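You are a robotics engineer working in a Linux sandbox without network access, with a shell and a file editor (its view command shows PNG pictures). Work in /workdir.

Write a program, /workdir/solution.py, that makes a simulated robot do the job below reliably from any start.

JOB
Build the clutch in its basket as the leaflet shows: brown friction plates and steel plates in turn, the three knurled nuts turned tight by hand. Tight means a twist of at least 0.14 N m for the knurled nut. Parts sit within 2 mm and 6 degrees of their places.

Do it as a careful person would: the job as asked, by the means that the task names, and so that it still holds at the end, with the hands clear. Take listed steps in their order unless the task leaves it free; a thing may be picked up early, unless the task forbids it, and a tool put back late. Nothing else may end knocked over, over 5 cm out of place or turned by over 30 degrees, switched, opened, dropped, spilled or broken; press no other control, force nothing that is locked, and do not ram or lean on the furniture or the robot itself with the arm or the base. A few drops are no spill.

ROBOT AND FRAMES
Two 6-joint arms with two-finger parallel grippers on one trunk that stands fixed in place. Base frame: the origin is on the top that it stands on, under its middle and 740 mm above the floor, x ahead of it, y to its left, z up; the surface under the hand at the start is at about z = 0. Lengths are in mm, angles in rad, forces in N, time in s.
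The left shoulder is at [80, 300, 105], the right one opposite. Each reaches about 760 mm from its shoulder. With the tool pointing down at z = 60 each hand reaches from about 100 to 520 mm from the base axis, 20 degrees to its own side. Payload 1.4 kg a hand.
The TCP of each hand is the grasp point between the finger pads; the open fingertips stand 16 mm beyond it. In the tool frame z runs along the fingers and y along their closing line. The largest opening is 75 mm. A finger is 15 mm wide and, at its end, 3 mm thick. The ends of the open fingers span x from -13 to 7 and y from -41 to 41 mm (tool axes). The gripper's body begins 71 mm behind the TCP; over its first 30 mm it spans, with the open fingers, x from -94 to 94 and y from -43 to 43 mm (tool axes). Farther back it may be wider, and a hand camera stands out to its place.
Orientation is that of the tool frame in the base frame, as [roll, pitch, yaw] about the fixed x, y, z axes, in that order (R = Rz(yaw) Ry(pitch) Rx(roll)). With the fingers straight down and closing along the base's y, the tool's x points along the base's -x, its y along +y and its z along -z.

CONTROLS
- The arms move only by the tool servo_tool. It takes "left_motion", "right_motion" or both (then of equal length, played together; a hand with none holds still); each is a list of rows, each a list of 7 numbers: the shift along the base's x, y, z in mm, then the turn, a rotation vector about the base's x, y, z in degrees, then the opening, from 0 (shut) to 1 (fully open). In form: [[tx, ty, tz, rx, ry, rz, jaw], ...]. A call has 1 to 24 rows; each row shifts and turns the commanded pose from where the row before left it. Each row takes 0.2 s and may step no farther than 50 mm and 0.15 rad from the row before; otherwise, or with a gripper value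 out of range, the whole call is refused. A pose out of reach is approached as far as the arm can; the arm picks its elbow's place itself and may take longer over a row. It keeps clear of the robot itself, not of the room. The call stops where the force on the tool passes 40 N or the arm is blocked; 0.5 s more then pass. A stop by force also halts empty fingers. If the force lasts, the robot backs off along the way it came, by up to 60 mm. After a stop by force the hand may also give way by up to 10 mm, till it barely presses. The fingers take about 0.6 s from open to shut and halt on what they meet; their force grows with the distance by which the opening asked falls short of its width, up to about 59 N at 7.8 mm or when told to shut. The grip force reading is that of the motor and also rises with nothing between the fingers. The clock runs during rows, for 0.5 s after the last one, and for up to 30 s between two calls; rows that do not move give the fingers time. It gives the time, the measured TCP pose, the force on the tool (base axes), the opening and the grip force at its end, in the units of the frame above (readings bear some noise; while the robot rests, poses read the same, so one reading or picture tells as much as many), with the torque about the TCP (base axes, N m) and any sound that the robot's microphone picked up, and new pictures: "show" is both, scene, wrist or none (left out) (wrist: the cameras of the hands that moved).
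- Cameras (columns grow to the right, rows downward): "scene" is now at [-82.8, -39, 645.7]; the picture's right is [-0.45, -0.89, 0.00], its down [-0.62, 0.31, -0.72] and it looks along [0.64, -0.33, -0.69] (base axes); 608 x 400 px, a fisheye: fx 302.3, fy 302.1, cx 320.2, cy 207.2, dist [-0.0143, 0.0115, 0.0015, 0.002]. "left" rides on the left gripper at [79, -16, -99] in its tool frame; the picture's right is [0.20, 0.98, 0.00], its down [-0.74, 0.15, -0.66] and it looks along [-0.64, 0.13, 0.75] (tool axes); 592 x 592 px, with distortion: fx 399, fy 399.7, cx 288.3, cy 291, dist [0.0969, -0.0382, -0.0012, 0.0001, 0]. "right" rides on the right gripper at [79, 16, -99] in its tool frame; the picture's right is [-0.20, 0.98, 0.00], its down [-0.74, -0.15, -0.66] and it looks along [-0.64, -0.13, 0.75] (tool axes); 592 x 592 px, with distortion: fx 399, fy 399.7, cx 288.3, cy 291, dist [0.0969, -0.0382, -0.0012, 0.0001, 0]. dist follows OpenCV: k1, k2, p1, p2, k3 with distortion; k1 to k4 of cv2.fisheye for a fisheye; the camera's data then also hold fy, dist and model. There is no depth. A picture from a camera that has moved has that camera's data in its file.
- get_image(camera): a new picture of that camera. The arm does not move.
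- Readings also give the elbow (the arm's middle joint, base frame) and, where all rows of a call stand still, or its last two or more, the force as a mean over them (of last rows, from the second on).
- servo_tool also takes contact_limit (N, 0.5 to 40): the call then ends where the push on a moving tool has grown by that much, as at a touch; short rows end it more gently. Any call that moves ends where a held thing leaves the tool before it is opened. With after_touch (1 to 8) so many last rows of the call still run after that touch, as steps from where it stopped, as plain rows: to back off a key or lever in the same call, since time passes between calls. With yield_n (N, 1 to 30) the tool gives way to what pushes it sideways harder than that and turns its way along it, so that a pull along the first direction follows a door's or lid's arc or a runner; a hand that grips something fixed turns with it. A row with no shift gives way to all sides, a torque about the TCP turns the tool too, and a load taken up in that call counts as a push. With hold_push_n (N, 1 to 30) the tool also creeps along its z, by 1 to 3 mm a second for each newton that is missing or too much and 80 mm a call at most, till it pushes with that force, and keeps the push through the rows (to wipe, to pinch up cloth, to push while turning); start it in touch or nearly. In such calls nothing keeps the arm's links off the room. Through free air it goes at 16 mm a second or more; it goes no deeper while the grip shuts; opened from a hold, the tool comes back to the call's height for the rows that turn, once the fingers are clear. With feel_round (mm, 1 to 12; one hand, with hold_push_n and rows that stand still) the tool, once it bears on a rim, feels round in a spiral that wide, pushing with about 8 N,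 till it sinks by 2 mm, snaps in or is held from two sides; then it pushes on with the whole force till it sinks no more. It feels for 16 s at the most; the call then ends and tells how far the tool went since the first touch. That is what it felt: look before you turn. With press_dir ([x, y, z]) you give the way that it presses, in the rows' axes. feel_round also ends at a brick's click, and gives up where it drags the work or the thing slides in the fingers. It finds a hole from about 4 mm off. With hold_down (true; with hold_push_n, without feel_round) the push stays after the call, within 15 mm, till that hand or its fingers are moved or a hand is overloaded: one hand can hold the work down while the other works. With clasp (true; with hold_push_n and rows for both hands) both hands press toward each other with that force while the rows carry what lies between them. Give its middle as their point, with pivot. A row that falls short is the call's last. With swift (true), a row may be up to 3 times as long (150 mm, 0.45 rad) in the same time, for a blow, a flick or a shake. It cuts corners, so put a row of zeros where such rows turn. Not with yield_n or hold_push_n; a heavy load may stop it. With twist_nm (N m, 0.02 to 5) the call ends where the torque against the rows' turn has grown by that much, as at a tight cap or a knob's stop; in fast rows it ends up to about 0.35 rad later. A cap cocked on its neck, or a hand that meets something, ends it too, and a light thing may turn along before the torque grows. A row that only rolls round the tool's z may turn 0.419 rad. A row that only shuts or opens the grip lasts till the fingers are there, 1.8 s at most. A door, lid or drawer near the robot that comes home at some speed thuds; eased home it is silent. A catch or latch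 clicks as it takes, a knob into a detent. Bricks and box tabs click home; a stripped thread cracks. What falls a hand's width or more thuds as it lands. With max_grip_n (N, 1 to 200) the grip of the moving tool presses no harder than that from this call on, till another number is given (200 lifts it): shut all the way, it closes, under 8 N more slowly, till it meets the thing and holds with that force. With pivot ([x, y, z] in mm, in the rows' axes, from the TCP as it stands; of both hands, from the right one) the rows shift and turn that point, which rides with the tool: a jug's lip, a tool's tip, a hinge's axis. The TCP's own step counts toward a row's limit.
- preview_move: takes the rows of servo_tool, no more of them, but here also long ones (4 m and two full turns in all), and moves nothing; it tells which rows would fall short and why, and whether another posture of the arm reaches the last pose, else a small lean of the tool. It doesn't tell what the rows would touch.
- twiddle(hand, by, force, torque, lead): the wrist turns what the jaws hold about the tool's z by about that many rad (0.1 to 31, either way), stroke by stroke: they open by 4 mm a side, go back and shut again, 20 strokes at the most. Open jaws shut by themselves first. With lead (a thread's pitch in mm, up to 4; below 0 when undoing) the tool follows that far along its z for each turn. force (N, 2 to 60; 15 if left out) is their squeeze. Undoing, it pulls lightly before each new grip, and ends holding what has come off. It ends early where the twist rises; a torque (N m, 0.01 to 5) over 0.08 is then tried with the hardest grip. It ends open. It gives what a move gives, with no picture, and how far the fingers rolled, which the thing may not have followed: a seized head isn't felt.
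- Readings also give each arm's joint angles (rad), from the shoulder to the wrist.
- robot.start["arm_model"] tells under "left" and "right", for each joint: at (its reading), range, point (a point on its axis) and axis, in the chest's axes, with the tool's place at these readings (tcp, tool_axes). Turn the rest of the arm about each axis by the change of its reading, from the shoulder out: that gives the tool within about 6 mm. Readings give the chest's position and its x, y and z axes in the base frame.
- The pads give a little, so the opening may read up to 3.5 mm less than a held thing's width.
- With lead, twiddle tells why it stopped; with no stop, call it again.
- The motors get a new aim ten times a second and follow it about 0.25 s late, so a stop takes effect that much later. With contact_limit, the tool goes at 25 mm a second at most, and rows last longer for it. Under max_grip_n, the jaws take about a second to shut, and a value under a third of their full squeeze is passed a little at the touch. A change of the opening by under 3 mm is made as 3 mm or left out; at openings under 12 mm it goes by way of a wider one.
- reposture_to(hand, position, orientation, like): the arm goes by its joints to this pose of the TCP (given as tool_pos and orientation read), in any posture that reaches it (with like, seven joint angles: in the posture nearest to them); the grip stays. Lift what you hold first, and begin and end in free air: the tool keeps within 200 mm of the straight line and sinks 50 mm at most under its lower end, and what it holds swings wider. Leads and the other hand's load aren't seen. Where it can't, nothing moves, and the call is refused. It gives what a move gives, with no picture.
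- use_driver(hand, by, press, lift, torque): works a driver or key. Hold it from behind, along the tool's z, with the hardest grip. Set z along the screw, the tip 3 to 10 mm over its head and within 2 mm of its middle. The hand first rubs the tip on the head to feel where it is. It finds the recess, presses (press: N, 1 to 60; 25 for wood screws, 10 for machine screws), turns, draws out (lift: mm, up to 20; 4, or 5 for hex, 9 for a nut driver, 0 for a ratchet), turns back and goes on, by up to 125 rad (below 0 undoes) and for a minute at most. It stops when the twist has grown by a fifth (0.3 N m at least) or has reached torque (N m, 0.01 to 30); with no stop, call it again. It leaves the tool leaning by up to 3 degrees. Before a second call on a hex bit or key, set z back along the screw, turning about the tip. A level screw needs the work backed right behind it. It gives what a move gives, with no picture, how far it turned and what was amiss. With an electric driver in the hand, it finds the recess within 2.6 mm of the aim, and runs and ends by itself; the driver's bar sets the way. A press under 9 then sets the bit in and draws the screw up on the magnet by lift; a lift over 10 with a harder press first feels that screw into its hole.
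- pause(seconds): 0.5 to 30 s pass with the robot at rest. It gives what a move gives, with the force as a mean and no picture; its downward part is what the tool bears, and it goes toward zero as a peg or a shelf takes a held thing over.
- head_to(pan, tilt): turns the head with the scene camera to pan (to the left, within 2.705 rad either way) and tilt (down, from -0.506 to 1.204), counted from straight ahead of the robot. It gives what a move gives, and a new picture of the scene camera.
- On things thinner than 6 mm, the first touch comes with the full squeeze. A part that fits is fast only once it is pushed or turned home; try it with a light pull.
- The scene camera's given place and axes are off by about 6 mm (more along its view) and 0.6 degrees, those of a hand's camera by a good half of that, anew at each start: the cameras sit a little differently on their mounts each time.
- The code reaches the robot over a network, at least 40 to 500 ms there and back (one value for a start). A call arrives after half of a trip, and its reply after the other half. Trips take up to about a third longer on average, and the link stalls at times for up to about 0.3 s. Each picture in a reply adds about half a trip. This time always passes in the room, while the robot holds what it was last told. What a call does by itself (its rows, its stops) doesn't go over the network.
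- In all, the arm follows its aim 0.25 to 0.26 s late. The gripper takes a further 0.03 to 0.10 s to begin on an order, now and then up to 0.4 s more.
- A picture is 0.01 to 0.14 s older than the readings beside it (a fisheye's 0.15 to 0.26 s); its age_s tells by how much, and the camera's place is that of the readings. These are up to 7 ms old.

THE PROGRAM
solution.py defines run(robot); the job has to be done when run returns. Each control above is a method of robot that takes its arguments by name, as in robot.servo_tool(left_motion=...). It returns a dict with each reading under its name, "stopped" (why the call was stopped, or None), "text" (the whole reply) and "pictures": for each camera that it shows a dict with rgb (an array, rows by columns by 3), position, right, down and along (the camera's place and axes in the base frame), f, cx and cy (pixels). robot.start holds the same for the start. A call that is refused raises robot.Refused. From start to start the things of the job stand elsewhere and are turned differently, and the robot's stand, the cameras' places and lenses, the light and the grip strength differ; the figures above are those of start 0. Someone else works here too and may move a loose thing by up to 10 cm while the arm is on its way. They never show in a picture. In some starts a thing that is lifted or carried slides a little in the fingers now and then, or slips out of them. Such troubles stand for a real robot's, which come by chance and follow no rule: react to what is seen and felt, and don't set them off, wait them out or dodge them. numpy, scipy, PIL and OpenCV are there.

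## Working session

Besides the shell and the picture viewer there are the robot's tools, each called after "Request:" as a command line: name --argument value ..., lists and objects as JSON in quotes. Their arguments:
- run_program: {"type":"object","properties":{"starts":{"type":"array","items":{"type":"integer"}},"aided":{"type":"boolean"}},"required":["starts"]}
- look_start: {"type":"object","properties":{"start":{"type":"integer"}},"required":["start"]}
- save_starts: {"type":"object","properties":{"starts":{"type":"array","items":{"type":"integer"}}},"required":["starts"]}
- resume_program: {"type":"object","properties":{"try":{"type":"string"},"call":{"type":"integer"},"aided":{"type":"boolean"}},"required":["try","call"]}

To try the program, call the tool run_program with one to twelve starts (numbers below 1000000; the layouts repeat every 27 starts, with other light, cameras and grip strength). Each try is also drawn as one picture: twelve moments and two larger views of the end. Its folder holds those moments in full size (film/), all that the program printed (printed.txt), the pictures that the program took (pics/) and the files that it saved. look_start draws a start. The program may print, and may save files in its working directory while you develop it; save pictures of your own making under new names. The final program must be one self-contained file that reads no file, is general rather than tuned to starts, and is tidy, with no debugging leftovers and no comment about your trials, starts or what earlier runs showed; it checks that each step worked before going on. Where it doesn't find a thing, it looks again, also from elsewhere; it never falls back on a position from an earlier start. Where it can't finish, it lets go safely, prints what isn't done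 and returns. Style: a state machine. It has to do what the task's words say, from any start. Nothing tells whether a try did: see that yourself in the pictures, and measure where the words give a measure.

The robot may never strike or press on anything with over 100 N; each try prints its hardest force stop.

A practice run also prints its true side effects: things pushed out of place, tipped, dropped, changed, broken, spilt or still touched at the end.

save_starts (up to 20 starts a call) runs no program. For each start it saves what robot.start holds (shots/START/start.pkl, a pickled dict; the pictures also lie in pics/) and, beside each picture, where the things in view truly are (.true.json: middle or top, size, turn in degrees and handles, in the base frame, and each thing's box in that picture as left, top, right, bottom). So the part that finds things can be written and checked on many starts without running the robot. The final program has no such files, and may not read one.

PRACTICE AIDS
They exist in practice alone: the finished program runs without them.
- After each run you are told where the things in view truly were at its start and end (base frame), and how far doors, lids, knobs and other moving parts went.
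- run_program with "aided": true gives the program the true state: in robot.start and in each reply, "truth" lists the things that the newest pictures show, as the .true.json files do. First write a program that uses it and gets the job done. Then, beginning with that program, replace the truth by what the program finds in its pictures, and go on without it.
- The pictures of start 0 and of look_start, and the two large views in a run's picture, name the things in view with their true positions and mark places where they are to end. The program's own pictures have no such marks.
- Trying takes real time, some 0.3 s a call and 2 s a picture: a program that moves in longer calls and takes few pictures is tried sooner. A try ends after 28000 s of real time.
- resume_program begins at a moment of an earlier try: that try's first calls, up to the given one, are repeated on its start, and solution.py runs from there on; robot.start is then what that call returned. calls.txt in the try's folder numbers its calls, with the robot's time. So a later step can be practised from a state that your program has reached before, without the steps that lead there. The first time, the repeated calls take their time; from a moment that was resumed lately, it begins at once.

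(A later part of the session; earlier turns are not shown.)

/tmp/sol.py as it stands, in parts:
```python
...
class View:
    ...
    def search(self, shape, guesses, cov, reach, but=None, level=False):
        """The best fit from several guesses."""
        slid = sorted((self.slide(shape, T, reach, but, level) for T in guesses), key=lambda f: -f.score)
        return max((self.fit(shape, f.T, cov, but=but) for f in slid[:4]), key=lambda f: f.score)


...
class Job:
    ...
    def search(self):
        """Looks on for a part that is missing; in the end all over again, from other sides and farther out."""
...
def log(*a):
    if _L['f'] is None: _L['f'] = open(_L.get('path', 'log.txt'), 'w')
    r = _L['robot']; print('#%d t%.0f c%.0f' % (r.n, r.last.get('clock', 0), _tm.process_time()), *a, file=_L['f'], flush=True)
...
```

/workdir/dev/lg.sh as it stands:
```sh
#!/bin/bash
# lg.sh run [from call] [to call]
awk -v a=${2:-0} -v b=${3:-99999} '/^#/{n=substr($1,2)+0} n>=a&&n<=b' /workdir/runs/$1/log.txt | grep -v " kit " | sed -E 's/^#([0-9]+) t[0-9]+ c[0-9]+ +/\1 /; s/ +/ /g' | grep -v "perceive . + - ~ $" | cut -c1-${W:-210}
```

Request:
run_program --starts '[40,33,29,31,45,35,27,53]' --aided true

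```text
start 40: the program ran to its end; ended at 1218 s after 633 calls; force stops 0; side effects: none; picture: runs/016_start40/film.png
truly, at the start (base frame, mm): friction plate middle [121.0, -113.0, 2.0], turned -120.0 degrees; steel clutch plate middle [180.0, -455.0, 13.0], turned -86.0 degrees; friction plate middle [180.0, -315.0, 14.0], turned -96.0 degrees; steel clutch plate middle [320.0, 15.0, 13.0], turned -78.0 degrees; friction plate middle [180.0, 155.0, 14.0], turned -102.0 degrees; steel clutch plate middle [320.0, -314.0, 13.0], turned -70.0 degrees; friction plate middle [320.0, 155.0, 14.0], turned -108.0 degrees; pressure plate middle [313.0, -414.0, 22.0], turned -80.0 degrees; release bearing middle [303.0, -556.0, 5.0], turned 106.0 degrees; lifter pin middle [412.0, -203.0, 10.0], turned -166.0 degrees; clutch spring middle [405.0, -144.0, 14.0], turned -64.0 degrees; clutch spring middle [452.0, -87.0, 14.0], turned -70.0 degrees; clutch spring middle [484.0, 124.0, 14.0], turned 139.0 degrees; knurled nut middle [468.0, -147.0, 7.0], turned -121.0 degrees; knurled nut middle [461.0, -298.0, 7.0], turned -177.0 degrees; knurled nut middle [465.0, -422.0, 7.0], turned 140.0 degrees
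truly, at the end (base frame, mm): friction plate middle [290.0, -150.0, 53.0], turned -90.0 degrees; pressure plate middle [289.0, -150.0, 65.0], turned -90.0 degrees; clutch spring middle [276.0, -174.0, 75.0], turned 125.0 degrees
 robot's body; short by 5.0 mm and 0.035 rad)
Trouble: the left arm did not get through: row 1 (row 1: the arm would meet the robot's body; short by 6.0 mm and 0.035 rad)
Trouble: the left arm did not get through: row 1 (row 1: the arm would meet the robot's body; short by 5.0 mm and 0.035 rad)
Trouble: the left arm did not get through: row 1 (row 1: the arm would meet the robot's body; short by 5.0 mm and 0.035 rad)
Trouble: the left arm did not get through: row 1 (row 1: the arm would meet the robot's body; short by 5.0 mm and 0.035 rad)
Trouble: the left arm did not get through: row 1 (row 1: the arm would meet the robot's body; short by 4.0 mm and 0.035 rad)
Trouble: the left arm did not get through: row 1 (row 1: the arm would meet the robot's body; short by 5.0 mm and 0.035 rad)
Trouble: the left arm did not get through: row 1 (row 1: the arm would meet the robot's body; short by 5.0 mm and 0.035 rad)
Trouble: the left arm did not get through: row 1 (row 1: the arm would meet the robot's body; short by 5.0 mm and 0.035 rad)
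Trouble: the left arm did not get through: row 1 (row 1: the arm would meet the robot's body; short by 5.0 mm and 0.035 rad)
Trouble: the left arm did not get through: row 1 (row 1: the arm would meet the robot's body; short by 5.0 mm and 0.035 rad)
Trouble: the left arm did not get through: row 1 (row 1: the arm would meet the robot's body; short by 5.0 mm and 0.035 rad)
Trouble: the left arm did not get through: row 1 (row 1: the arm would meet the robot's body; short by 5.0 mm and 0.035 rad)
Trouble: the left arm did not get through: row 1 (row 1: the arm would meet the robot's body; short by 5.0 mm and 0.035 rad)
Trouble: the left arm did not get through: row 1 (row 1: the arm would meet the robot's body; short by 4.0 mm and 0.035 rad)
Trouble: the left arm did not get through: row 1 (row 1: the arm would meet the robot's body; short by 5.0 mm and 0.035 rad)
Trouble: the left arm did not get through: row 1 (row 1: the arm would meet the robot's body; short by 5.0 mm and 0.035 rad)
Trouble: the left arm did not get through: row 1 (row 1: the arm would meet the robot's body; short by 5.0 mm and 0.035 rad)
Trouble: the left arm did not get through: row 1 (row 1: the arm would meet the robot's body; short by 4.0 mm and 0.035 rad)
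Trouble: the left arm did not get through: row 1 (row 1: the arm would meet the robot's body; short by 5.0 mm and 0.035 rad)
Not done: 1 x spring retainer, 3 x knurled nut
calls 633 cpu 220 MB 146 todo 4

start 33: the program ran to its end; ended at 2204 s after 1066 calls; force stops 0; side effects: none; picture: runs/016_start33/film.png
truly, at the start (base frame, mm): friction plate middle [180.0, -135.0, 14.0], turned -90.0 degrees; steel clutch plate middle [180.0, -605.0, 13.0], turned -86.0 degrees; friction plate middle [180.0, -465.0, 14.0], turned -96.0 degrees; steel clutch plate middle [320.0, -135.0, 13.0], turned -78.0 degrees; friction plate middle [180.0, 5.0, 14.0], turned -102.0 degrees; steel clutch plate middle [320.0, -465.0, 13.0], turned -70.0 degrees; friction plate middle [320.0, 5.0, 14.0], turned -108.0 degrees; pressure plate middle [260.0, -676.0, 17.0], turned 139.0 degrees; release bearing middle [-12.0, -488.0, 5.0], turned 85.0 degrees; clutch spring middle [329.0, 145.0, 14.0], turned 123.0 degrees; clutch spring middle [96.0, 100.0, 14.0], turned 76.0 degrees; clutch spring middle [475.0, -298.0, 14.0], turned 148.0 degrees; spring retainer middle [425.0, -185.0, 22.0], turned -90.0 degrees; knurled nut middle [398.0, -282.0, 7.0], turned -22.0 degrees; knurled nut middle [482.0, -429.0, 7.0], turned 78.0 degrees; clutch basket middle [290.0, -300.0, 55.0], turned -90.0 degrees
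truly, at the end (base frame, mm): friction plate middle [289.0, -300.0, 53.0], turned -151.0 degrees; pressure plate middle [289.0, -300.0, 65.0], turned 150.0 degrees; knurled nut middle [316.0, -300.0, 100.0], turned 1.0 degrees; knurled nut middle [276.0, -277.0, 100.0], turned -58.0 degrees; clutch basket middle [290.0, -300.0, 55.0], turned -90.0 degrees
Trouble: the lifter pin does not go into its place
Trouble: the lifter pin does not sit in its place
Trouble: the lifter pin does not go into its place
Trouble: the lifter pin does not sit in its place
Trouble: the nut is not to be seen on its stud
Trouble: the nut does not get tight
Trouble: the nut is not to be seen on its stud
Trouble: the nut is not to be seen on its stud
Trouble: the nut is not to be seen on its stud
Trouble: the knurled nut does not show well enough
Trouble: the knurled nut does not show well enough
Trouble: the knurled nut does not show well enough
Trouble: the knurled nut does not show well enough
Not done: 1 x knurled nut
calls 1066 cpu 259 MB 151 todo 1

start 29: the program ran to its end; ended at 2205 s after 817 calls; force stops 0; side effects: none; picture: runs/016_start29/film.png
truly, at the start (base frame, mm): friction plate middle [180.0, 65.0, 14.0], turned -90.0 degrees; friction plate middle [180.0, -265.0, 14.0], turned -96.0 degrees; steel clutch plate middle [320.0, 65.0, 13.0], turned -78.0 degrees; friction plate middle [180.0, 205.0, 14.0], turned -102.0 degrees; steel clutch plate middle [320.0, -265.0, 13.0], turned -70.0 degrees; friction plate middle [320.0, 205.0, 14.0], turned -108.0 degrees; pressure plate middle [221.0, -426.0, 22.0], turned -41.0 degrees; release bearing middle [449.0, -45.0, 5.0], turned -148.0 degrees; clutch spring middle [543.0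, 208.0, 14.0], turned 87.0 degrees; clutch spring middle [498.0, 218.0, 14.0], turned 88.0 degrees; clutch spring middle [422.0, -110.0, 14.0], turned 30.0 degrees; knurled nut middle [463.0, -142.0, 7.0], turned 54.0 degrees; knurled nut middle [487.0, -267.0, 7.0], turned -6.0 degrees; knurled nut middle [464.0, -398.0, 7.0], turned -44.0 degrees; clutch basket middle [290.0, -100.0, 55.0], turned -90.0 degrees; leaflet middle [612.0, -163.0, 133.0], turned -91.0 degrees
truly, at the end (base frame, mm): friction plate middle [290.0, -100.0, 38.0], turned -90.0 degrees; steel clutch plate middle [180.0, -405.0, 13.0], turned -86.0 degrees; friction plate middle [289.0, -100.0, 43.0], turned -30.0 degrees; steel clutch plate middle [289.0, -100.0, 45.0], turned -120.0 degrees; friction plate middle [290.0, -99.0, 48.0], turned -90.0 degrees; friction plate middle [320.0, 205.0, 14.0], turned -109.0 degrees; pressure plate middle [221.0, -426.0, 22.0], turned -41.0 degrees; release bearing middle [449.0, -45.0, 5.0], turned -148.0 degrees; lifter pin middle [330.0, -514.0, 10.0], turned 63.0 degrees; clutch spring middle [543.0, 208.0, 14.0], turned 87.0 degrees; clutch spring middle [498.0, 218.0, 14.0], turned 88.0 degrees; clutch spring middle [422.0, -110.0, 14.0], turned 30.0 degrees; knurled nut middle [463.0, -142.0, 7.0], turned 54.0 degrees; knurled nut middle [487.0, -267.0, 7.0], turned -6.0 degrees; knurled nut middle [464.0, -398.0, 7.0], turned -44.0 degrees; clutch basket middle [290.0, -100.0, 55.0], turned -90.0 degrees
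Trouble: the fingers missed the friction plate
Trouble: the fingers missed the friction plate
Not done: 1 x steel plate, 1 x friction plate, 1 x pressure plate, 1 x release bearing, 1 x lifter pin, 3 x spring, 3 x spring retainer, 3 x knurled nut
calls 817 cpu 777 MB 153 todo 14

start 31: the program ran to its end; ended at 2215 s after 545 calls; force stops 0; side effects: none; picture: runs/016_start31/film.png
truly, at the start (base frame, mm): friction plate middle [260.0, -291.0, 2.0], turned -51.0 degrees; steel clutch plate middle [555.0, -513.0, 13.0], turned -41.0 degrees; friction plate middle [456.0, -414.0, 14.0], turned -51.0 degrees; steel clutch plate middle [322.0, -81.0, 13.0], turned -33.0 degrees; friction plate middle [124.0, -81.0, 14.0], turned -57.0 degrees; steel clutch plate middle [555.0, -315.0, 13.0], turned -25.0 degrees; friction plate middle [223.0, 18.0, 14.0], turned -63.0 degrees; pressure plate middle [631.0, -450.0, 23.0], turned -171.0 degrees; release bearing middle [471.0, -398.0, 14.0], turned -17.0 degrees; clutch spring middle [442.0, 28.0, 14.0], turned 0.0 degrees; spring retainer middle [361.0, 28.0, 22.0], turned -45.0 degrees; clutch spring middle [388.0, 189.0, 14.0], turned -76.0 degrees; clutch spring middle [225.0, 209.0, 14.0], turned 66.0 degrees; knurled nut middle [471.0, -117.0, 7.0], turned -144.0 degrees; knurled nut middle [574.0, -213.0, 19.0], turned -126.0 degrees; knurled nut middle [613.0, -254.0, 19.0], turned 31.0 degrees
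truly, at the end (base frame, mm): friction plate middle [260.0, -291.0, 2.0], turned -51.0 degrees; steel clutch plate middle [418.0, -219.0, 45.0], turned -16.0 degrees; friction plate middle [417.0, -220.0, 43.0], turned -105.0 degrees; friction plate middle [417.0, -219.0, 48.0], turned -105.0 degrees; steel clutch plate middle [555.0, -315.0, 13.0], turned -25.0 degrees; friction plate middle [418.0, -219.0, 38.0], turned -105.0 degrees; pressure plate middle [322.0, -82.0, 22.0], turned -164.0 degrees; release bearing middle [471.0, -398.0, 14.0], turned -17.0 degrees; clutch spring middle [442.0, 28.0, 14.0], turned 0.0 degrees; spring retainer middle [361.0, 28.0, 22.0], turned -45.0 degrees; clutch spring middle [388.0, 189.0, 14.0], turned -76.0 degrees; clutch spring middle [225.0, 209.0, 14.0], turned 66.0 degrees; knurled nut middle [471.0, -117.0, 7.0], turned -144.0 degrees; knurled nut middle [574.0, -213.0, 19.0], turned -126.0 degrees; knurled nut middle [613.0, -254.0, 19.0], turned 31.0 degrees; clutch basket middle [417.0, -219.0, 55.0], turned -45.0 degrees
Not done: 1 x steel plate, 1 x friction plate, 1 x pressure plate, 1 x release bearing, 1 x lifter pin, 3 x spring, 3 x spring retainer, 3 x knurled nut
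calls 545 cpu 1113 MB 154 todo 14

start 45: the program ran to its end; ended at 2208 s after 911 calls; force stops 0; side effects: none; picture: runs/016_start45/film.png
truly, at the start (base frame, mm): friction plate middle [180.0, 15.0, 14.0], turned -90.0 degrees; steel clutch plate middle [180.0, -455.0, 13.0], turned -86.0 degrees; friction plate middle [180.0, -315.0, 14.0], turned -96.0 degrees; steel clutch plate middle [320.0, 15.0, 13.0], turned -78.0 degrees; friction plate middle [180.0, 155.0, 14.0], turned -102.0 degrees; steel clutch plate middle [320.0, -315.0, 13.0], turned -70.0 degrees; friction plate middle [320.0, 155.0, 14.0], turned -108.0 degrees; pressure plate middle [326.0, -548.0, 10.0], turned 14.0 degrees; release bearing middle [452.0, -164.0, 5.0], turned -89.0 degrees; lifter pin middle [389.0, -220.0, 10.0], turned 54.0 degrees; clutch spring middle [475.0, 68.0, 14.0], turned -145.0 degrees; clutch spring middle [460.0, 275.0, 14.0], turned -37.0 degrees; clutch spring middle [401.0, -102.0, 14.0], turned -96.0 degrees; knurled nut middle [379.0, -272.0, 7.0], turned -94.0 degrees; knurled nut middle [462.0, -337.0, 7.0], turned -76.0 degrees; knurled nut middle [367.0, -372.0, 7.0], turned 16.0 degrees
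truly, at the end (base frame, mm): friction plate middle [291.0, -150.0, 38.0], turned -91.0 degrees; steel clutch plate middle [290.0, -150.0, 50.0], turned -1.0 degrees; friction plate middle [290.0, -150.0, 53.0], turned -91.0 degrees; steel clutch plate middle [290.0, -150.0, 40.0], turned -121.0 degrees; friction plate middle [290.0, -150.0, 43.0], turned 149.0 degrees; steel clutch plate middle [290.0, -150.0, 45.0], turned -91.0 degrees; friction plate middle [290.0, -151.0, 48.0], turned -91.0 degrees; pressure plate middle [290.0, -150.0, 65.0], turned 29.0 degrees; release bearing middle [290.0, -150.0, 75.0], turned -165.0 degrees; lifter pin middle [290.0, -150.0, 81.0], turned 40.0 degrees; clutch spring middle [277.0, -127.0, 75.0], turned -105.0 degrees; spring retainer middle [277.0, -172.0, 91.0], turned -149.0 degrees; clutch spring middle [277.0, -172.0, 75.0], turned -130.0 degrees; spring retainer middle [277.0, -126.0, 91.0], turned -172.0 degrees; clutch spring middle [316.0, -150.0, 75.0], turned -113.0 degrees; spring retainer middle [316.0, -150.0, 91.0], turned -177.0 degrees
Trouble: the friction plate is not in the fingers as it should be
Trouble: the lifter pin does not sit in its place
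Trouble: the lifter pin does not sit in its place
Trouble: the lifter pin does not sit in its place
Trouble: the lifter pin does not sit in its place
Trouble: the lifter pin does not sit in its place
Trouble: the nut is not to be seen on its stud
Trouble: there is no way to take the knurled nut
Trouble: there is no way to take the knurled nut
Trouble: there is no way to take the knurled nut
Trouble: there is no way to take the knurled nut
Trouble: the knurled nut does not show well enough
Trouble: there is no way to take the knurled nut
Trouble: there is no way to take the knurled nut
Trouble: there is no way to take the knurled nut
Trouble: there is no way to take the knurled nut
Trouble: there is no way to take the knurled nut
Trouble: there is no way to take the knurled nut
Trouble: there is no way to take the knurled nut
Not done: 1 x knurled nut
calls 911 cpu 234 MB 154 todo 1

start 35: the program ran to its end; ended at 336 s after 183 calls; force stops 0; side effects: none; picture: runs/016_start35/film.png
truly, at the start (base frame, mm): friction plate middle [180.0, 65.0, 14.0], turned -90.0 degrees; steel clutch plate middle [180.0, -405.0, 13.0], turned -86.0 degrees; friction plate middle [180.0, -265.0, 14.0], turned -96.0 degrees; steel clutch plate middle [320.0, 65.0, 13.0], turned -78.0 degrees; friction plate middle [180.0, 205.0, 14.0], turned -102.0 degrees; steel clutch plate middle [320.0, -265.0, 13.0], turned -70.0 degrees; friction plate middle [327.0, 206.0, 14.0], turned -108.0 degrees; pressure plate middle [298.0, -346.0, 23.0], turned 103.0 degrees; release bearing middle [481.0, -358.0, 5.0], turned -175.0 degrees; lifter pin middle [478.0, -289.0, 10.0], turned -90.0 degrees; clutch spring middle [435.0, 329.0, 14.0], turned -17.0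 degrees; clutch spring middle [522.0, 162.0, 14.0], turned 134.0 degrees; clutch spring middle [433.0, -38.0, 14.0], turned -42.0 degrees; knurled nut middle [338.0, -246.0, 12.0], turned -132.0 degrees; knurled nut middle [393.0, -295.0, 9.0], turned -78.0 degrees; clutch basket middle [290.0, -100.0, 55.0], turned -90.0 degrees
truly, at the end (base frame, mm): friction plate middle [290.0, -100.0, 38.0], turned -89.0 degrees; steel clutch plate middle [180.0, -405.0, 13.0], turned -86.0 degrees; friction plate middle [290.0, -100.0, 43.0], turned -30.0 degrees; steel clutch plate middle [290.0, -101.0, 40.0], turned -120.0 degrees; friction plate middle [179.0, 203.0, 14.0], turned -105.0 degrees; steel clutch plate middle [320.0, -265.0, 13.0], turned -70.0 degrees; friction plate middle [327.0, 206.0, 14.0], turned -108.0 degrees; pressure plate middle [280.0, -550.0, 10.0], turned 30.0 degrees; release bearing middle [481.0, -358.0, 5.0], turned -175.0 degrees; clutch spring middle [435.0, 329.0, 14.0], turned -17.0 degrees; clutch spring middle [433.0, -38.0, 14.0], turned -42.0 degrees; knurled nut middle [338.0, -246.0, 12.0], turned -132.0 degrees; knurled nut middle [393.0, -295.0, 9.0], turned -78.0 degrees; clutch basket middle [290.0, -100.0, 55.0], turned -90.0 degrees
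Trouble: the fingers missed the friction plate
Trouble: the pressure plate is not in the fingers as it should be
Trouble: the pressure plate is not in the fingers as it should be
Trouble: the pressure plate is not in the fingers as it should be
Trouble: the pressure plate is not in the fingers as it should be
Trouble: the pressure plate is not in the fingers as it should be
Trouble: the pressure plate is not in the fingers as it should be
Trouble: the pressure plate is not in the fingers as it should be
Trouble: the pressure plate is not in the fingers as it should be
Trouble: the pressure plate is not in the fingers as it should be
Trouble: the pressure plate is not in the fingers as it should be
Trouble: the pressure plate is not in the fingers as it should be
Trouble: the pressure plate is not in the fingers as it should be
Trouble: the pressure plate is not in the fingers as it should be
Trouble: the pressure plate is not in the fingers as it should be
Trouble: the pressure plate is not in the fingers as it should be
Trouble: the pressure plate is not in the fingers as it should be
Trouble: the pressure plate is not in the fingers as it should be
Trouble: the pressure plate is not in the fingers as it should be
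Trouble: the pressure plate is not in the fingers as it should be
Trouble: the pressure plate is not in the fingers as it should be
Trouble: the pressure plate is not in the fingers as it should be
Trouble: the pressure plate is not in the fingers as it should be
Trouble: the pressure plate is not in the fingers as it should be
Trouble: the pressure plate is not in the fingers as it should be
Trouble: the pressure plate is not in the fingers as it should be
Not done: 2 x steel plate, 2 x friction plate, 1 x pressure plate, 1 x release bearing, 1 x lifter pin, 3 x spring, 3 x spring retainer, 3 x knurled nut
calls 183 cpu 90 MB 154 todo 16

start 27: the program ran to its end; ended at 1772 s after 857 calls; force stops 0; side effects: none; picture: runs/016_start27/film.png
truly, at the start (base frame, mm): friction plate middle [75.0, -126.0, 2.0], turned -98.0 degrees; steel clutch plate middle [180.0, -505.0, 13.0], turned -86.0 degrees; friction plate middle [180.0, -365.0, 14.0], turned -96.0 degrees; steel clutch plate middle [320.0, -35.0, 13.0], turned -78.0 degrees; friction plate middle [180.0, 105.0, 14.0], turned -102.0 degrees; steel clutch plate middle [320.0, -365.0, 13.0], turned -70.0 degrees; friction plate middle [323.0, 103.0, 14.0], turned -104.0 degrees; pressure plate middle [338.0, -468.0, 20.0], turned -152.0 degrees; release bearing middle [401.0, -183.0, 5.0], turned -53.0 degrees; clutch spring middle [406.0, -136.0, 14.0], turned 3.0 degrees; clutch spring middle [119.0, 15.0, 14.0], turned 69.0 degrees; clutch spring middle [458.0, -202.0, 14.0], turned -147.0 degrees; knurled nut middle [459.0, -260.0, 7.0], turned 174.0 degrees; knurled nut middle [382.0, -263.0, 7.0], turned -65.0 degrees; clutch basket middle [290.0, -200.0, 55.0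], turned -90.0 degrees; leaflet middle [607.0, -159.0, 133.0], turned -90.0 degrees
truly, at the end (base frame, mm): friction plate middle [289.0, -200.0, 53.0], turned 148.0 degrees; friction plate middle [289.0, -200.0, 48.0], turned -31.0 degrees; friction plate middle [290.0, -200.0, 38.0], turned -151.0 degrees; friction plate middle [289.0, -200.0, 43.0], turned -91.0 degrees; pressure plate middle [289.0, -200.0, 65.0], turned -91.0 degrees; release bearing middle [289.0, -201.0, 75.0], turned -54.0 degrees; lifter pin middle [289.0, -201.0, 81.0], turned 126.0 degrees; clutch spring middle [276.0, -177.0, 75.0], turned 63.0 degrees; spring retainer middle [276.0, -222.0, 91.0], turned 166.0 degrees; clutch spring middle [316.0, -200.0, 75.0], turned 8.0 degrees; spring retainer middle [276.0, -178.0, 91.0], turned -119.0 degrees; clutch spring middle [276.0, -222.0, 75.0], turned -161.0 degrees; spring retainer middle [316.0, -200.0, 91.0], turned -91.0 degrees; knurled nut middle [277.0, -177.0, 100.0], turned 144.0 degrees; knurled nut middle [316.0, -201.0, 100.0], turned -90.0 degrees; knurled nut middle [276.0, -223.0, 100.0], turned -102.0 degrees
Trouble: the friction plate is not in the fingers as it should be
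Trouble: the release bearing does not go into its place
Trouble: the lifter pin does not sit in its place
Trouble: the lifter pin does not sit in its place
Trouble: the lifter pin does not sit in its place
Trouble: the lifter pin does not sit in its place
Trouble: the lifter pin does not sit in its place
Trouble: the lifter pin does not sit in its place
Trouble: the lifter pin does not sit in its place
Trouble: the lifter pin does not go into its place
Trouble: the knurled nut does not go into its place
calls 857 cpu 203 MB 152 todo 0

start 53: the program ran to its end; ended at 2209 s after 928 calls; force stops 0; side effects: none; picture: runs/016_start53/film.png
truly, at the start (base frame, mm): friction plate middle [180.0, -35.0, 14.0], turned -90.0 degrees; steel clutch plate middle [180.0, -505.0, 13.0], turned -86.0 degrees; friction plate middle [180.0, -365.0, 14.0], turned -96.0 degrees; steel clutch plate middle [320.0, -35.0, 13.0], turned -78.0 degrees; friction plate middle [180.0, 105.0, 14.0], turned -102.0 degrees; steel clutch plate middle [320.0, -365.0, 13.0], turned -70.0 degrees; friction plate middle [320.0, 105.0, 14.0], turned -108.0 degrees; pressure plate middle [283.0, -511.0, 22.0], turned 72.0 degrees; release bearing middle [275.0, -318.0, 5.0], turned 165.0 degrees; clutch spring middle [503.0, 76.0, 14.0], turned -105.0 degrees; clutch spring middle [140.0, 218.0, 14.0], turned -14.0 degrees; clutch spring middle [515.0, 143.0, 14.0], turned -82.0 degrees; knurled nut middle [465.0, -207.0, 7.0], turned 88.0 degrees; knurled nut middle [417.0, -251.0, 7.0], turned 169.0 degrees; knurled nut middle [352.0, -417.0, 7.0], turned -29.0 degrees; clutch basket middle [290.0, -200.0, 55.0], turned -90.0 degrees
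truly, at the end (base frame, mm): friction plate middle [290.0, -200.0, 38.0], turned -149.0 degrees; friction plate middle [290.0, -200.0, 48.0], turned 30.0 degrees; friction plate middle [289.0, -200.0, 43.0], turned 150.0 degrees; friction plate middle [290.0, -199.0, 53.0], turned 150.0 degrees; pressure plate middle [289.0, -200.0, 65.0], turned 150.0 degrees; release bearing middle [289.0, -200.0, 75.0], turned 160.0 degrees; lifter pin middle [289.0, -200.0, 81.0], turned -113.0 degrees; clutch spring middle [503.0, 76.0, 14.0], turned -105.0 degrees; spring retainer middle [425.0, 15.0, 22.0], turned -90.0 degrees; clutch spring middle [140.0, 218.0, 14.0], turned -14.0 degrees; clutch spring middle [515.0, 143.0, 14.0], turned -82.0 degrees; spring retainer middle [425.0, -85.0, 22.0], turned -90.0 degrees; knurled nut middle [465.0, -207.0, 7.0], turned 88.0 degrees; knurled nut middle [417.0, -251.0, 7.0], turned 169.0 degrees; knurled nut middle [352.0, -418.0, 7.0], turned -28.0 degrees; clutch basket middle [290.0, -200.0, 55.0], turned -90.0 degrees
Trouble: the friction plate is not in the fingers as it should be
Trouble: the friction plate is not in the fingers as it should be
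Trouble: the friction plate does not sit in its place
Trouble: the lifter pin does not sit in its place
Trouble: the lifter pin does not sit in its place
Trouble: the lifter pin does not sit in its place
Trouble: the lifter pin does not sit in its place
Trouble: the lifter pin does not sit in its place
Trouble: the right arm cannot reach that far
Trouble: the lifter pin does not sit in its place
Trouble: the lifter pin does not sit in its place
Trouble: the lifter pin does not go into its place
Trouble: the lifter pin does not sit in its place
Trouble: the lifter pin cannot be looked at
Trouble: the lifter pin cannot be looked at
Trouble: the lifter pin cannot be looked at
Trouble: the lifter pin cannot be looked at
Trouble: the right arm did not get through: row 18 (row 18: the arm would meet the robot's body; short by 6.0 mm and 0.035 rad)
Trouble: the lifter pin cannot be looked at
Trouble: the lifter pin cannot be looked at
Trouble: the lifter pin cannot be looked at
Trouble: the lifter pin cannot be looked at
Not done: 1 x lifter pin, 3 x spring, 3 x spring retainer, 3 x knurled nut
calls 928 cpu 400 MB 155 todo 10
```

```bash
cd /workdir; W=200 dev/lg.sh 016_start27 | grep -n "pin" | grep -v "plan\|perceive" | sed -n 1,50p | cut -d: -f2-
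```

```text
230 == inspect pin(122.1,-435.7,10.0 t0 y0)s1.3TRUE none 
232 == grasp pin(122.1,-434.8,10.0 t0 y0)s2.3TRUE(122.0,-435.0,10.0 t0 y-148 z[0.0, 21.0]) 
245 seated pin 0.61 n98 (-0.6,-0.2,82.9 t0 y-0) off [-0.6 -0.2 2.3|0.1 0.3 0.0] TRUE(0.0,0.0,81.0 t0 y175 z[71.0, 91.0]) turn -0.1
247 seated pin 0.64 n98 (-0.4,-0.3,82.5 t1 y-0) off [-0.4 -0.3 1.9|0.2 -0.7 -0.0] TRUE(0.0,0.0,81.0 t0 y175 z[71.0, 91.0]) turn -0.0
249 seated pin 0.62 n97 (-0.4,-0.7,82.9 t1 y-0) off [-0.4 -0.7 2.3|1.0 -0.5 0.0] TRUE(0.0,0.0,81.0 t0 y175 z[71.0, 91.0]) turn -0.1
249 !! TROUBLE the lifter pin does not sit in its place
249 == inspect pin(-0.4,-0.3,82.5 t1 y-0)s2.1TRUE(0.0,0.0,81.0 t0 y175 z[71.0, 91.0]) 
251 == grasp pin(-0.3,-0.2,82.5 t0 y-0)s2.0TRUE(0.0,0.0,81.0 t0 y175 z[71.0, 91.0]) 
264 seated pin 0.61 n98 (-1.1,-0.8,83.4 t1 y-0) off [-1.1 -0.8 2.8|0.5 -0.5 0.0] TRUE(0.0,-1.0,81.0 t0 y175 z[71.0, 91.0]) turn -0.1
266 seated pin 0.66 n98 (-0.8,-1.1,82.7 t0 y-0) off [-0.8 -1.1 2.1|-0.1 -0.1 -0.0] TRUE(0.0,-1.0,81.0 t0 y175 z[71.0, 91.0]) turn -0.1
268 seated pin 0.63 n98 (-0.8,-1.4,82.9 t1 y-0) off [-0.8 -1.4 2.3|0.6 0.0 0.0] TRUE(0.0,-1.0,81.0 t0 y175 z[71.0, 91.0]) turn -0.0
268 !! TROUBLE the lifter pin does not sit in its place
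268 == inspect pin(-0.8,-1.1,82.7 t0 y-0)s2.1TRUE(0.0,-1.0,81.0 t0 y175 z[71.0, 91.0]) 
270 == grasp pin(-0.7,-0.9,82.7 t0 y-0)s2.0TRUE(0.0,-1.0,81.0 t0 y175 z[71.0, 91.0]) 
280 == inspect pin(-68.9,230.2,10.0 t0 y64)s2.4TRUE(-69.0,230.0,10.0 t0 y-129 z[0.0, 21.0]) 
282 == grasp pin(-68.9,230.2,10.0 t0 y64)s2.3TRUE(-69.0,230.0,10.0 t0 y-129 z[0.0, 21.0]) 
296 seated pin 0.60 n98 (-1.0,-0.1,83.9 t0 y-0) off [-1.0 -0.1 3.3|0.3 -0.3 0.0] TRUE(0.0,0.0,81.0 t0 y176 z[71.0, 91.0]) turn -0.1
298 seated pin 0.62 n98 (-0.3,-0.4,82.6 t0 y-0) off [-0.3 -0.4 2.0|-0.2 0.0 -0.0] TRUE(0.0,0.0,81.0 t0 y176 z[71.0, 91.0]) turn -0.0
300 seated pin 0.65 n98 (-0.5,-1.0,83.8 t3 y-0) off [-0.5 -1.0 3.2|2.2 -1.6 -0.0] TRUE(0.0,0.0,81.0 t0 y176 z[71.0, 91.0]) turn -0.0
300 !! TROUBLE the lifter pin does not sit in its place
300 == inspect pin(-0.5,-1.0,83.8 t3 y-0)s2.1TRUE(0.0,0.0,81.0 t0 y176 z[71.0, 91.0]) 
302 == grasp pin(-0.4,0.0,83.8 t3 y-0)s2.1TRUE(0.0,0.0,81.0 t0 y176 z[71.0, 91.0]) 
315 seated pin 0.63 n97 (-0.4,0.2,82.9 t0 y-0) off [-0.4 0.2 2.3|0.0 -0.4 -0.0] TRUE(0.0,0.0,81.0 t0 y176 z[71.0, 91.0]) turn -0.1
317 seated pin 0.64 n98 (-0.3,0.1,82.5 t0 y-0) off [-0.3 0.1 1.9|0.2 -0.4 -0.0] TRUE(0.0,0.0,81.0 t0 y176 z[71.0, 91.0]) turn -0.0
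319 seated pin 0.64 n98 (-0.4,-0.3,83.1 t2 y-0) off [-0.4 -0.3 2.5|1.4 -1.2 0.0] TRUE(0.0,0.0,81.0 t0 y176 z[71.0, 91.0]) turn -0.0
319 !! TROUBLE the lifter pin does not sit in its place
319 == inspect pin(-0.4,-0.3,83.1 t2 y-0)s2.1TRUE(0.0,0.0,81.0 t0 y176 z[71.0, 91.0]) 
321 == grasp pin(-0.4,0.3,83.1 t2 y-0)s2.0TRUE(0.0,0.0,81.0 t0 y176 z[71.0, 91.0]) 
331 == inspect pin(-69.3,230.9,10.0 t0 y64)s2.4TRUE(-70.0,231.0,10.0 t0 y-129 z[0.0, 21.0]) 
333 == grasp pin(-69.4,230.8,10.0 t0 y64)s2.3TRUE(-70.0,231.0,10.0 t0 y-129 z[0.0, 21.0]) 
346 seated pin 0.63 n97 (-1.0,-0.4,83.7 t2 y-0) off [-1.0 -0.4 3.1|0.1 -1.6 -0.0] TRUE(0.0,-1.0,81.0 t0 y161 z[71.0, 91.0]) turn -0.0
348 seated pin 0.65 n98 (-0.6,-0.9,82.6 t0 y-0) off [-0.6 -0.9 2.0|0.2 -0.4 -0.0] TRUE(0.0,-1.0,81.0 t0 y161 z[71.0, 91.0]) turn -0.0
350 seated pin 0.67 n97 (-0.7,-1.3,83.0 t1 y-0) off [-0.7 -1.3 2.4|1.0 -0.7 0.0] TRUE(0.0,-1.0,81.0 t0 y161 z[71.0, 91.0]) turn -0.0
350 !! TROUBLE the lifter pin does not sit in its place
350 == inspect pin(-0.7,-1.3,83.0 t1 y-0)s2.1TRUE(0.0,-1.0,81.0 t0 y161 z[71.0, 91.0]) 
352 == grasp pin(-0.7,-0.7,83.1 t1 y-0)s2.0TRUE(0.0,-1.0,81.0 t0 y161 z[71.0, 91.0]) 
365 seated pin 0.64 n98 (-1.2,-0.2,83.5 t0 y-0) off [-1.2 -0.2 2.9|0.2 -0.4 0.0] TRUE(0.0,0.0,81.0 t0 y161 z[71.0, 91.0]) turn -0.0
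367 seated pin 0.64 n98 (-0.9,-0.5,82.9 t0 y-0) off [-0.9 -0.5 2.3|0.2 -0.3 0.0] TRUE(0.0,0.0,81.0 t0 y161 z[71.0, 91.0]) turn -0.0
369 seated pin 0.64 n98 (-0.9,-0.9,83.2 t2 y-0) off [-0.9 -0.9 2.6|1.8 -1.2 0.0] TRUE(0.0,0.0,81.0 t0 y161 z[71.0, 91.0]) turn -0.1
369 !! TROUBLE the lifter pin does not sit in its place
369 == inspect pin(-0.9,-0.9,83.2 t2 y-0)s2.1TRUE(0.0,0.0,81.0 t0 y161 z[71.0, 91.0]) 
371 == grasp pin(-0.9,-0.1,83.3 t2 y-0)s2.0TRUE(0.0,0.0,81.0 t0 y161 z[71.0, 91.0]) 
381 == inspect pin(-69.1,231.5,10.0 t0 y64)s2.4TRUE(-69.0,231.0,10.0 t0 y-144 z[0.0, 21.0]) 
383 == grasp pin(-69.2,231.4,10.0 t0 y64)s2.3TRUE(-69.0,231.0,10.0 t0 y-144 z[0.0, 21.0]) 
396 seated pin 0.64 n97 (-0.7,-0.2,84.1 t1 y-0) off [-0.7 -0.2 3.5|0.1 -1.2 0.0] TRUE(0.0,-1.0,81.0 t0 y145 z[71.0, 91.0]) turn -0.0
398 seated pin 0.62 n98 (-0.2,-0.7,82.6 t1 y-0) off [-0.2 -0.7 2.0|0.2 -0.6 0.0] TRUE(0.0,-1.0,81.0 t0 y145 z[71.0, 91.0]) turn -0.0
400 seated pin 0.64 n97 (0.1,-0.7,82.7 t3 y-0) off [0.1 -0.7 2.1|2.4 -2.0 -0.0] TRUE(0.0,-1.0,81.0 t0 y145 z[71.0, 91.0]) turn -0.1
400 !! TROUBLE the lifter pin does not sit in its place
400 == inspect pin(0.1,-0.7,82.7 t3 y-0)s2.1TRUE(0.0,-1.0,81.0 t0 y145 z[71.0, 91.0]) 
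402 == grasp pin(0.1,-0.5,82.7 t3 y-0)s2.0TRUE(0.0,-1.0,81.0 t0 y145 z[71.0, 91.0]) 
```

```bash
cd /workdir && cat > dev/stats.py <<'EOF'
import re,sys,glob,numpy as np,collections
np.set_printoptions(precision=2,suppress=True)
D=collections.defaultdict(list)
for f in sorted(glob.glob('/workdir/runs/%s*/log.txt'%sys.argv[1])):
    kind=None
    for l in open(f):
        m=re.search(r'== grasp (\w+)\(',l)
        if m: kind=m[1]
        t=re.search(r'TRUE\(([-\d.]+),([-\d.]+),([-\d.]+) t(\d+).*?z\[([-\d.]+), ([-\d.]+)\]',l)
        if not t: continue
        tr=np.array(list(map(float,t.groups()[:3])));tr[2]=(tr[2]+float(t[5])+float(t[6]))/3
        for tag,pat in(('weigh',r'weigh True ([\d.]+) .*? part \(([-\d.]+),([-\d.]+),([-\d.]+)'),('seated',r'seated \w+ ([\d.]+) n\d+ \(([-\d.]+),([-\d.]+),([-\d.]+)'),('grasp',r'== grasp \w+()\(([-\d.]+),([-\d.]+),([-\d.]+)'),('nut_h',r'nut_height .*? ([\d.]+) \(([-\d.]+),([-\d.]+),([-\d.]+)')):
            m=re.search(pat,l)
            if m:
                e=np.array(list(map(float,m.groups()[1:])))-tr
                if np.abs(e).max()<12: D[tag,kind].append(np.r_[e,float(m[1] or 0)])
for k,v in sorted(D.items()):
    v=np.array(v);print(k,len(v),'med',np.median(v,0),'sd',v.std(0),'min score %.2f'%v[:,3].min(),'max',np.abs(v[:,:3]).max(0))
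EOF
python dev/stats.py 016
```

```text
('grasp', 'F') 36 med [-0.1   0.    0.23  0.  ] sd [0.23 0.34 0.39 0.  ] min score 0.00 max [0.6  1.6  1.33]
('grasp', 'PP') 9 med [ 0.2 -0.3 -0.4  0. ] sd [0.39 0.71 0.68 0.  ] min score 0.00 max [1.  2.3 1.9]
('grasp', 'S') 20 med [ 0.1  -0.05 -0.1   0.  ] sd [0.13 0.19 0.26 0.  ] min score 0.00 max [0.4 0.3 0.8]
('grasp', 'bear') 6 med [-0.35  0.1  -0.05  0.  ] sd [0.39 0.23 0.05 0.  ] min score 0.00 max [0.9 0.5 0.1]
('grasp', 'nut') 12 med [-0.2 -0.1  0.   0. ] sd [0.48 0.72 0.04 0.  ] min score 0.00 max [0.9 2.5 0.1]
('grasp', 'pin') 39 med [-0.3  0.1  1.5  0. ] sd [0.57 0.4  1.3  0.  ] min score 0.00 max [1.8 1.4 4.1]
('grasp', 'ret') 13 med [-0.1  0.2  0.   0. ] sd [0.15 0.23 0.03 0.  ] min score 0.00 max [0.4 0.5 0.1]
('grasp', 'spr') 12 med [ 0.    0.35 -0.15  0.  ] sd [2.31 1.08 0.12 0.  ] min score 0.00 max [8.2 3.9 0.4]
('nut_h', 'nut') 4 med [0.5  0.1  0.   0.61] sd [0.15 0.   0.27 0.01] min score 0.60 max [0.8 0.1 0.5]
('seated', 'F') 31 med [0.   0.   0.03 0.63] sd [0.42 0.29 1.57 0.19] min score 0.00 max [1.   0.5  5.33]
('seated', 'PP') 5 med [ 0.5  -0.3  -1.1   0.64] sd [0.24 0.23 0.21 0.02] min score 0.60 max [0.9 0.6 1.4]
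('seated', 'S') 20 med [ 0.25  0.   -0.1   0.69] sd [0.33 0.32 0.4  0.02] min score 0.64 max [0.7 0.8 0.9]
('seated', 'bear') 5 med [ 0.3  -0.2  -0.4   0.63] sd [0.23 0.29 0.36 0.02] min score 0.60 max [0.6 0.4 0.6]
('seated', 'pin') 80 med [-0.6  -0.3   2.1   0.62] sd [0.45 0.41 0.62 0.03] min score 0.53 max [2.  1.1 4.1]
('seated', 'ret') 12 med [0.45 0.05 0.   0.65] sd [0.36 0.27 0.56 0.03] min score 0.57 max [0.9 0.5 1.2]
('seated', 'spr') 12 med [ 0.3   0.3  -0.05  0.7 ] sd [0.42 0.54 0.54 0.03] min score 0.62 max [1.1 1.1 1.4]
('weigh', 'F') 115 med [0.   0.   0.2  0.67] sd [0.32 0.41 0.41 0.02] min score 0.62 max [0.9  1.7  2.57]
('weigh', 'PP') 27 med [ 0.6  -0.2  -0.1   0.57] sd [0.66 0.92 0.39 0.04] min score 0.42 max [3.3 4.7 0.9]
('weigh', 'S') 82 med [ 0.3  -0.1  -0.2   0.59] sd [0.29 0.41 0.29 0.03] min score 0.52 max [0.9 1.3 0.9]
('weigh', 'bear') 38 med [-0.35  0.1   0.48  0.6 ] sd [0.72 0.53 0.94 0.04] min score 0.52 max [1.6  1.6  1.87]
('weigh', 'nut') 21 med [ 0.4  0.5 -0.8  0.6] sd [1.35 1.16 1.14 0.04] min score 0.54 max [3.2  2.8  1.87]
('weigh', 'pin') 210 med [-0.2   0.1   1.3   0.63] sd [0.78 0.38 0.76 0.05] min score 0.29 max [6.1  1.4  4.57]
('weigh', 'ret') 68 med [ 1.15  0.55 -1.63  0.59] sd [1.31 0.93 1.2  0.04] min score 0.49 max [4.9  3.1  5.07]
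('weigh', 'spr') 48 med [ 0.55  0.4  -0.73  0.62] sd [0.86 1.2  0.91 0.05] min score 0.46 max [3.  4.3 4.4]
```

```bash
cd /workdir && n=$(grep -n "TROUBLE the nut is not" runs/016_start33/log.txt | head -1 | cut -d# -f2 | cut -d' ' -f1); echo $n; W=190 dev/lg.sh 016_start33 $((n-14)) $((n+90)) | grep -v "perceive\|== [cr]" | head -60
```

```text
745
732 weigh True 0.54 [-0.4 -0.2 0.6|-0.2 -0.2 0.0] part (-14.4,-22.8,112.9 t1 y39) w18.6 F [ 1.4 -0.2 0.9] TRUE(26.0,0.0,100.0 t0 y1 z[93.0, 107.0])
734 weigh True 0.61 [-0.3 0.1 0.2|-0.3 0.9 0.0] part (-11.4,-22.0,104.1 t1 y39) w18.6 F [ 1.5 -0.5 0. ] TRUE(26.0,0.0,100.0 t0 y1 z[93.0, 107.0])
737 weigh True 0.55 [-0.1 -0.2 0.3|-0.1 0.3 0.0] part (-14.0,-22.5,113.6 t1 y39) w18.6 F [ 1.2 -0.4 0.1] TRUE(26.0,0.0,100.0 t0 y1 z[93.0, 107.0])
739 weigh True 0.53 [-0.2 0.1 0.3|-0.0 0.1 0.0] part (-13.8,-22.2,106.3 t0 y39) w18.6 F [ 1.2 -0.9 2.8] TRUE(26.0,0.0,100.0 t0 y1 z[93.0, 107.0])
739 == start_thread 
745 !! TROUBLE the nut is not to be seen on its stud
746 == inspect nut(-13.3,-22.9,106.3 t0 y-0)s2.3TRUE(26.0,0.0,100.0 t0 y1 z[93.0, 107.0]) 
746 plan nut(-13.3,-22.9,106.3 t0 y-0)s2.3 r cost 0.2 slant 0 w20 held [ 0.5 0. 13.5] q [-0.12 -0.05 1.9 1.28 1.56 0.01] -> seat (-13.3,-22.9,107.3 t0 y39)
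748 == inspect nut(30.3,-22.7,67.0 t1 y0)s1.5TRUE none 
748 plan nut(30.3,-22.7,67.0 t1 y0)s1.5 r cost 0.4 slant 0 w20 held [ 0.5 0. 13.5] q [-0.2 0.09 1.91 1.13 1.56 0.69] -> seat (-13.3,-22.9,107.3 t0 y39)
752 plan nut(30.3,-22.7,67.0 t1 y0)s1.5 r cost 0.4 slant 0 w20 held [ 0.5 0. 13.5] q [-0.21 0.09 1.91 1.13 1.56 0.69] -> seat (-13.3,-22.9,107.3 t0 y39)
754 == grasp nut(30.3,-22.7,67.0 t1 y0)s1.5TRUE(26.0,0.0,100.0 t0 y1 z[93.0, 107.0]) 
756 grip 0 -> 18.6 tool (31.0,-22.3,79.2 t179 y130)
758 weigh True 0.57 [-0.0 0.1 1.2|0.0 4.0 0.0] part (29.5,-22.0,117.9 t5 y-50) w18.6 F [-0.3 0. -1.2] TRUE none
759 == insert 
760 weigh True 0.38 [-0.3 -0.2 0.4|0.3 -1.7 -0.0] part (-13.1,-23.4,119.5 t1 y38) w18.6 F [ 2. -1. 0.2] TRUE(26.0,0.0,100.0 t0 y1 z[93.0, 107.0])
762 weigh True 0.42 [-0.6 0.0 0.7|-0.2 -0.9 0.0] part (-11.7,-21.9,113.6 t1 y38) w18.6 F [-0.6 0.6 -0.6] TRUE(26.0,0.0,100.0 t0 y1 z[93.0, 107.0])
764 weigh True 0.50 [-0.2 -0.1 0.5|0.5 0.3 -0.0] part (-12.9,-22.1,104.2 t0 y39) w18.6 F [1.1 0.5 0.4] TRUE(26.0,0.0,100.0 t0 y1 z[93.0, 107.0])
764 == start_thread 
770 nut_height 96.7 -> 90.4 0.59 (-13.1,-23.1,97.4 t1 y-0) TRUE(26.0,0.0,100.0 t0 y1 z[93.0, 107.0]) turn -0.2
774 stroke [90.39 12. 0.1 ] deg 218 False tw 0.02 [ 1.6 -0.6 2.4] [-0.1 -0.2 -0.8|-0.3 0.5 -0.1]
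778 stroke [89.78 12. 0.1 ] deg 218 False tw 0.02 [-1.9 2. -0.3] [0.2 1.1 -0.8|-0.1 0.1 0.0]
779 nut_height 89.2 -> 89.7 0.56 (-13.2,-23.1,96.7 t0 y-0) TRUE(26.0,0.0,100.0 t0 y1 z[93.0, 107.0]) turn -0.3
783 stroke [89.7 12. 0.1] deg 218 False tw 0.08 [-1. -1.5 3.4] [0.3 0.8 -0.8|-0.1 0.3 -0.3]
787 stroke [89.1 12. 0.1] deg 219 False tw 0.06 [-1.3 -0.8 -0.5] [0.1 -0.3 -0.1|-0.1 0.4 -0.2]
788 nut_height 88.5 -> 90.8 0.56 (-13.1,-23.0,97.8 t1 y-0) TRUE(26.0,0.0,100.0 t0 y1 z[93.0, 107.0]) turn -0.3
788 == tighten 
792 stroke [90.81 30. 0.21] deg 60 False tw 0.00 [2.9 0.5 1.4] [0.2 -0.2 -0.2|-0.2 0.2 -0.4]
796 stroke [90.81 31.56 0.21] deg 60 False tw 0.02 [-2.3 0.2 -0.2] [1.1 0.4 0.5|0.1 0.1 -0.4]
800 stroke [90.81 33.11 0.21] deg 60 False tw 0.01 [-2.9 0.4 -0.2] [1.9 1.5 -0.5|0.2 -0.3 -0.5]
804 stroke [90.81 34.67 0.21] deg 60 False tw 0.07 [-1.1 0.2 2.4] [1.3 1.8 -0.5|0.2 0.0 -0.7]
808 stroke [90.81 36.22 0.21] deg 60 False tw 0.02 [-3.2 1.4 0.6] [1.1 1.8 0.3|-0.1 -0.3 -0.7]
812 stroke [90.81 37.78 0.21] deg 61 False tw 0.00 [-4.6 1.6 0.4] [1.4 1.8 0.6|-0.1 -0.1 -0.4]
816 stroke [90.81 39.33 0.21] deg 60 False tw 0.04 [0. 0.2 0.5] [0.9 1.8 -1.0|-0.1 -0.2 -0.4]
820 stroke [90.81 40.89 0.21] deg 59 False tw 0.04 [-1. 0. 0.9] [1.3 1.9 -0.8|-0.2 0.2 -1.2]
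824 stroke [90.81 42.44 0.21] deg 60 False tw 0.05 [ 1. -0.4 1.6] [1.0 2.2 -0.7|0.1 -0.0 -0.7]
828 stroke [90.81 44. 0.21] deg 60 False tw 0.05 [-2.3 0. 0. ] [1.0 1.5 0.3|0.1 -0.4 -0.7]
828 !! TROUBLE the nut does not get tight
829 == inspect nut(-13.1,-23.0,97.8 t1 y-0)s1.5TRUE(26.0,0.0,100.0 t0 y1 z[93.0, 107.0]) 
829 plan nut(-13.1,-23.0,97.8 t1 y-0)s1.5 r cost 1.7 slant 0 w20 held [ 0.5 0. 17. ] q [-0.11 -0.04 1.91 1.27 1.57 0.02] -> seat (-13.3,-22.8,107.3 t0 y39)
831 == grasp nut(-13.0,-22.5,97.8 t1 y-0)s1.8TRUE none 
834 grip 0 -> 18.8 tool (-13.0,-22.4,114.2 t179 y173)
```

```bash
cd /workdir && W=150 dev/lg.sh 016_start27 | grep "stroke\|nut_h\|start_thr" | cut -c1-120 | head -22
```

```text
563 == start_thread 
569 nut_height 96.6 -> 98.7 0.64 (26.5,-0.2,105.7 t1 y-0) TRUE(169.0,-60.0,7.0 t0 y174 z[0.0, 14.0]) turn -0.2
573 stroke [98.68 12. 0.1 ] deg 205 False tw 0.09 [4.4 0.8 1.4] [-0.1 1.4 0.5|0.3 -0.1 -0.2]
577 stroke [98.11 12. 0.1 ] deg 205 False tw 0.11 [5.7 1.2 3.5] [-0.3 1.0 0.2|0.2 -0.1 -0.2]
581 stroke [97.54 12. 0.1 ] deg 206 False tw 0.07 [-3.7 -0.2 0.1] [-0.2 1.1 0.2|0.3 -0.2 -0.2]
585 stroke [96.97 12. 0.1 ] deg 206 False tw 0.10 [3.9 0.7 1.5] [0.3 -0.1 -0.1|0.3 -0.3 -0.5]
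589 stroke [96.4 12. 0.1] deg 206 False tw 0.08 [4.4 0.5 2.5] [0.2 0.1 0.2|0.4 -0.1 -0.6]
590 nut_height 95.8 -> 95.9 0.65 (26.6,0.1,102.9 t1 y-0) TRUE none turn -0.1
594 stroke [95.92 12. 0.1 ] deg 206 False tw 0.08 [3.5 0.2 1.8] [-0.6 0.9 0.2|0.4 0.0 -0.4]
598 stroke [95.35 12. 0.1 ] deg 206 False tw 0.05 [3. 1.3 1.3] [-0.3 2.0 0.1|0.3 0.1 -0.2]
602 stroke [94.77 12. 0.1 ] deg 205 False tw 0.11 [-2.9 -1.2 0.7] [-0.2 1.4 -0.1|0.4 0.1 -0.2]
606 stroke [94.2 12. 0.1] deg 205 False tw 0.08 [-3.5 -1. 0.2] [-0.2 0.7 -0.5|0.4 0.1 -0.6]
610 stroke [93.63 12. 0.1 ] deg 205 False tw 0.15 [ 6.3 -0.1 3.2] [0.1 0.3 -0.3|0.2 0.1 -0.9]
611 nut_height 93.1 -> 93.4 0.62 (26.5,0.2,100.4 t1 y-0) TRUE none turn -0.1
615 stroke [93.4 12. 0.1] deg 205 False tw 0.13 [5.7 0.8 2.6] [-0.2 0.2 -0.4|0.0 -0.2 -0.7]
619 stroke [92.83 12. 0.1 ] deg 205 False tw 0.08 [0.6 0. 1.5] [-0.3 0.4 -0.4|0.1 0.0 -0.7]
620 nut_height 92.3 -> 93.4 0.63 (26.5,0.0,100.4 t1 y-0) TRUE none turn -0.2
624 stroke [93.39 30. 0.21] deg 60 False tw 0.16 [-1.8 -1.5 -0.1] [-0.6 0.6 0.1|-0.1 -0.0 -1.4]
628 stroke [93.39 31.56 0.21] deg 59 False tw 0.20 [-1.6 0.6 -0.5] [-0.6 0.7 0.3|-0.4 -0.1 -1.8]
632 stroke [93.39 33.11 0.21] deg 38 True tw -0.02 [0.5 1.2 0.4] [-0.8 0.3 0.0|-0.1 -0.4 -25.2]
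660 == start_thread 
666 nut_height 97.7 -> 99.5 0.66 (-13.0,23.2,106.5 t1 y0) TRUE none turn -0.0
```

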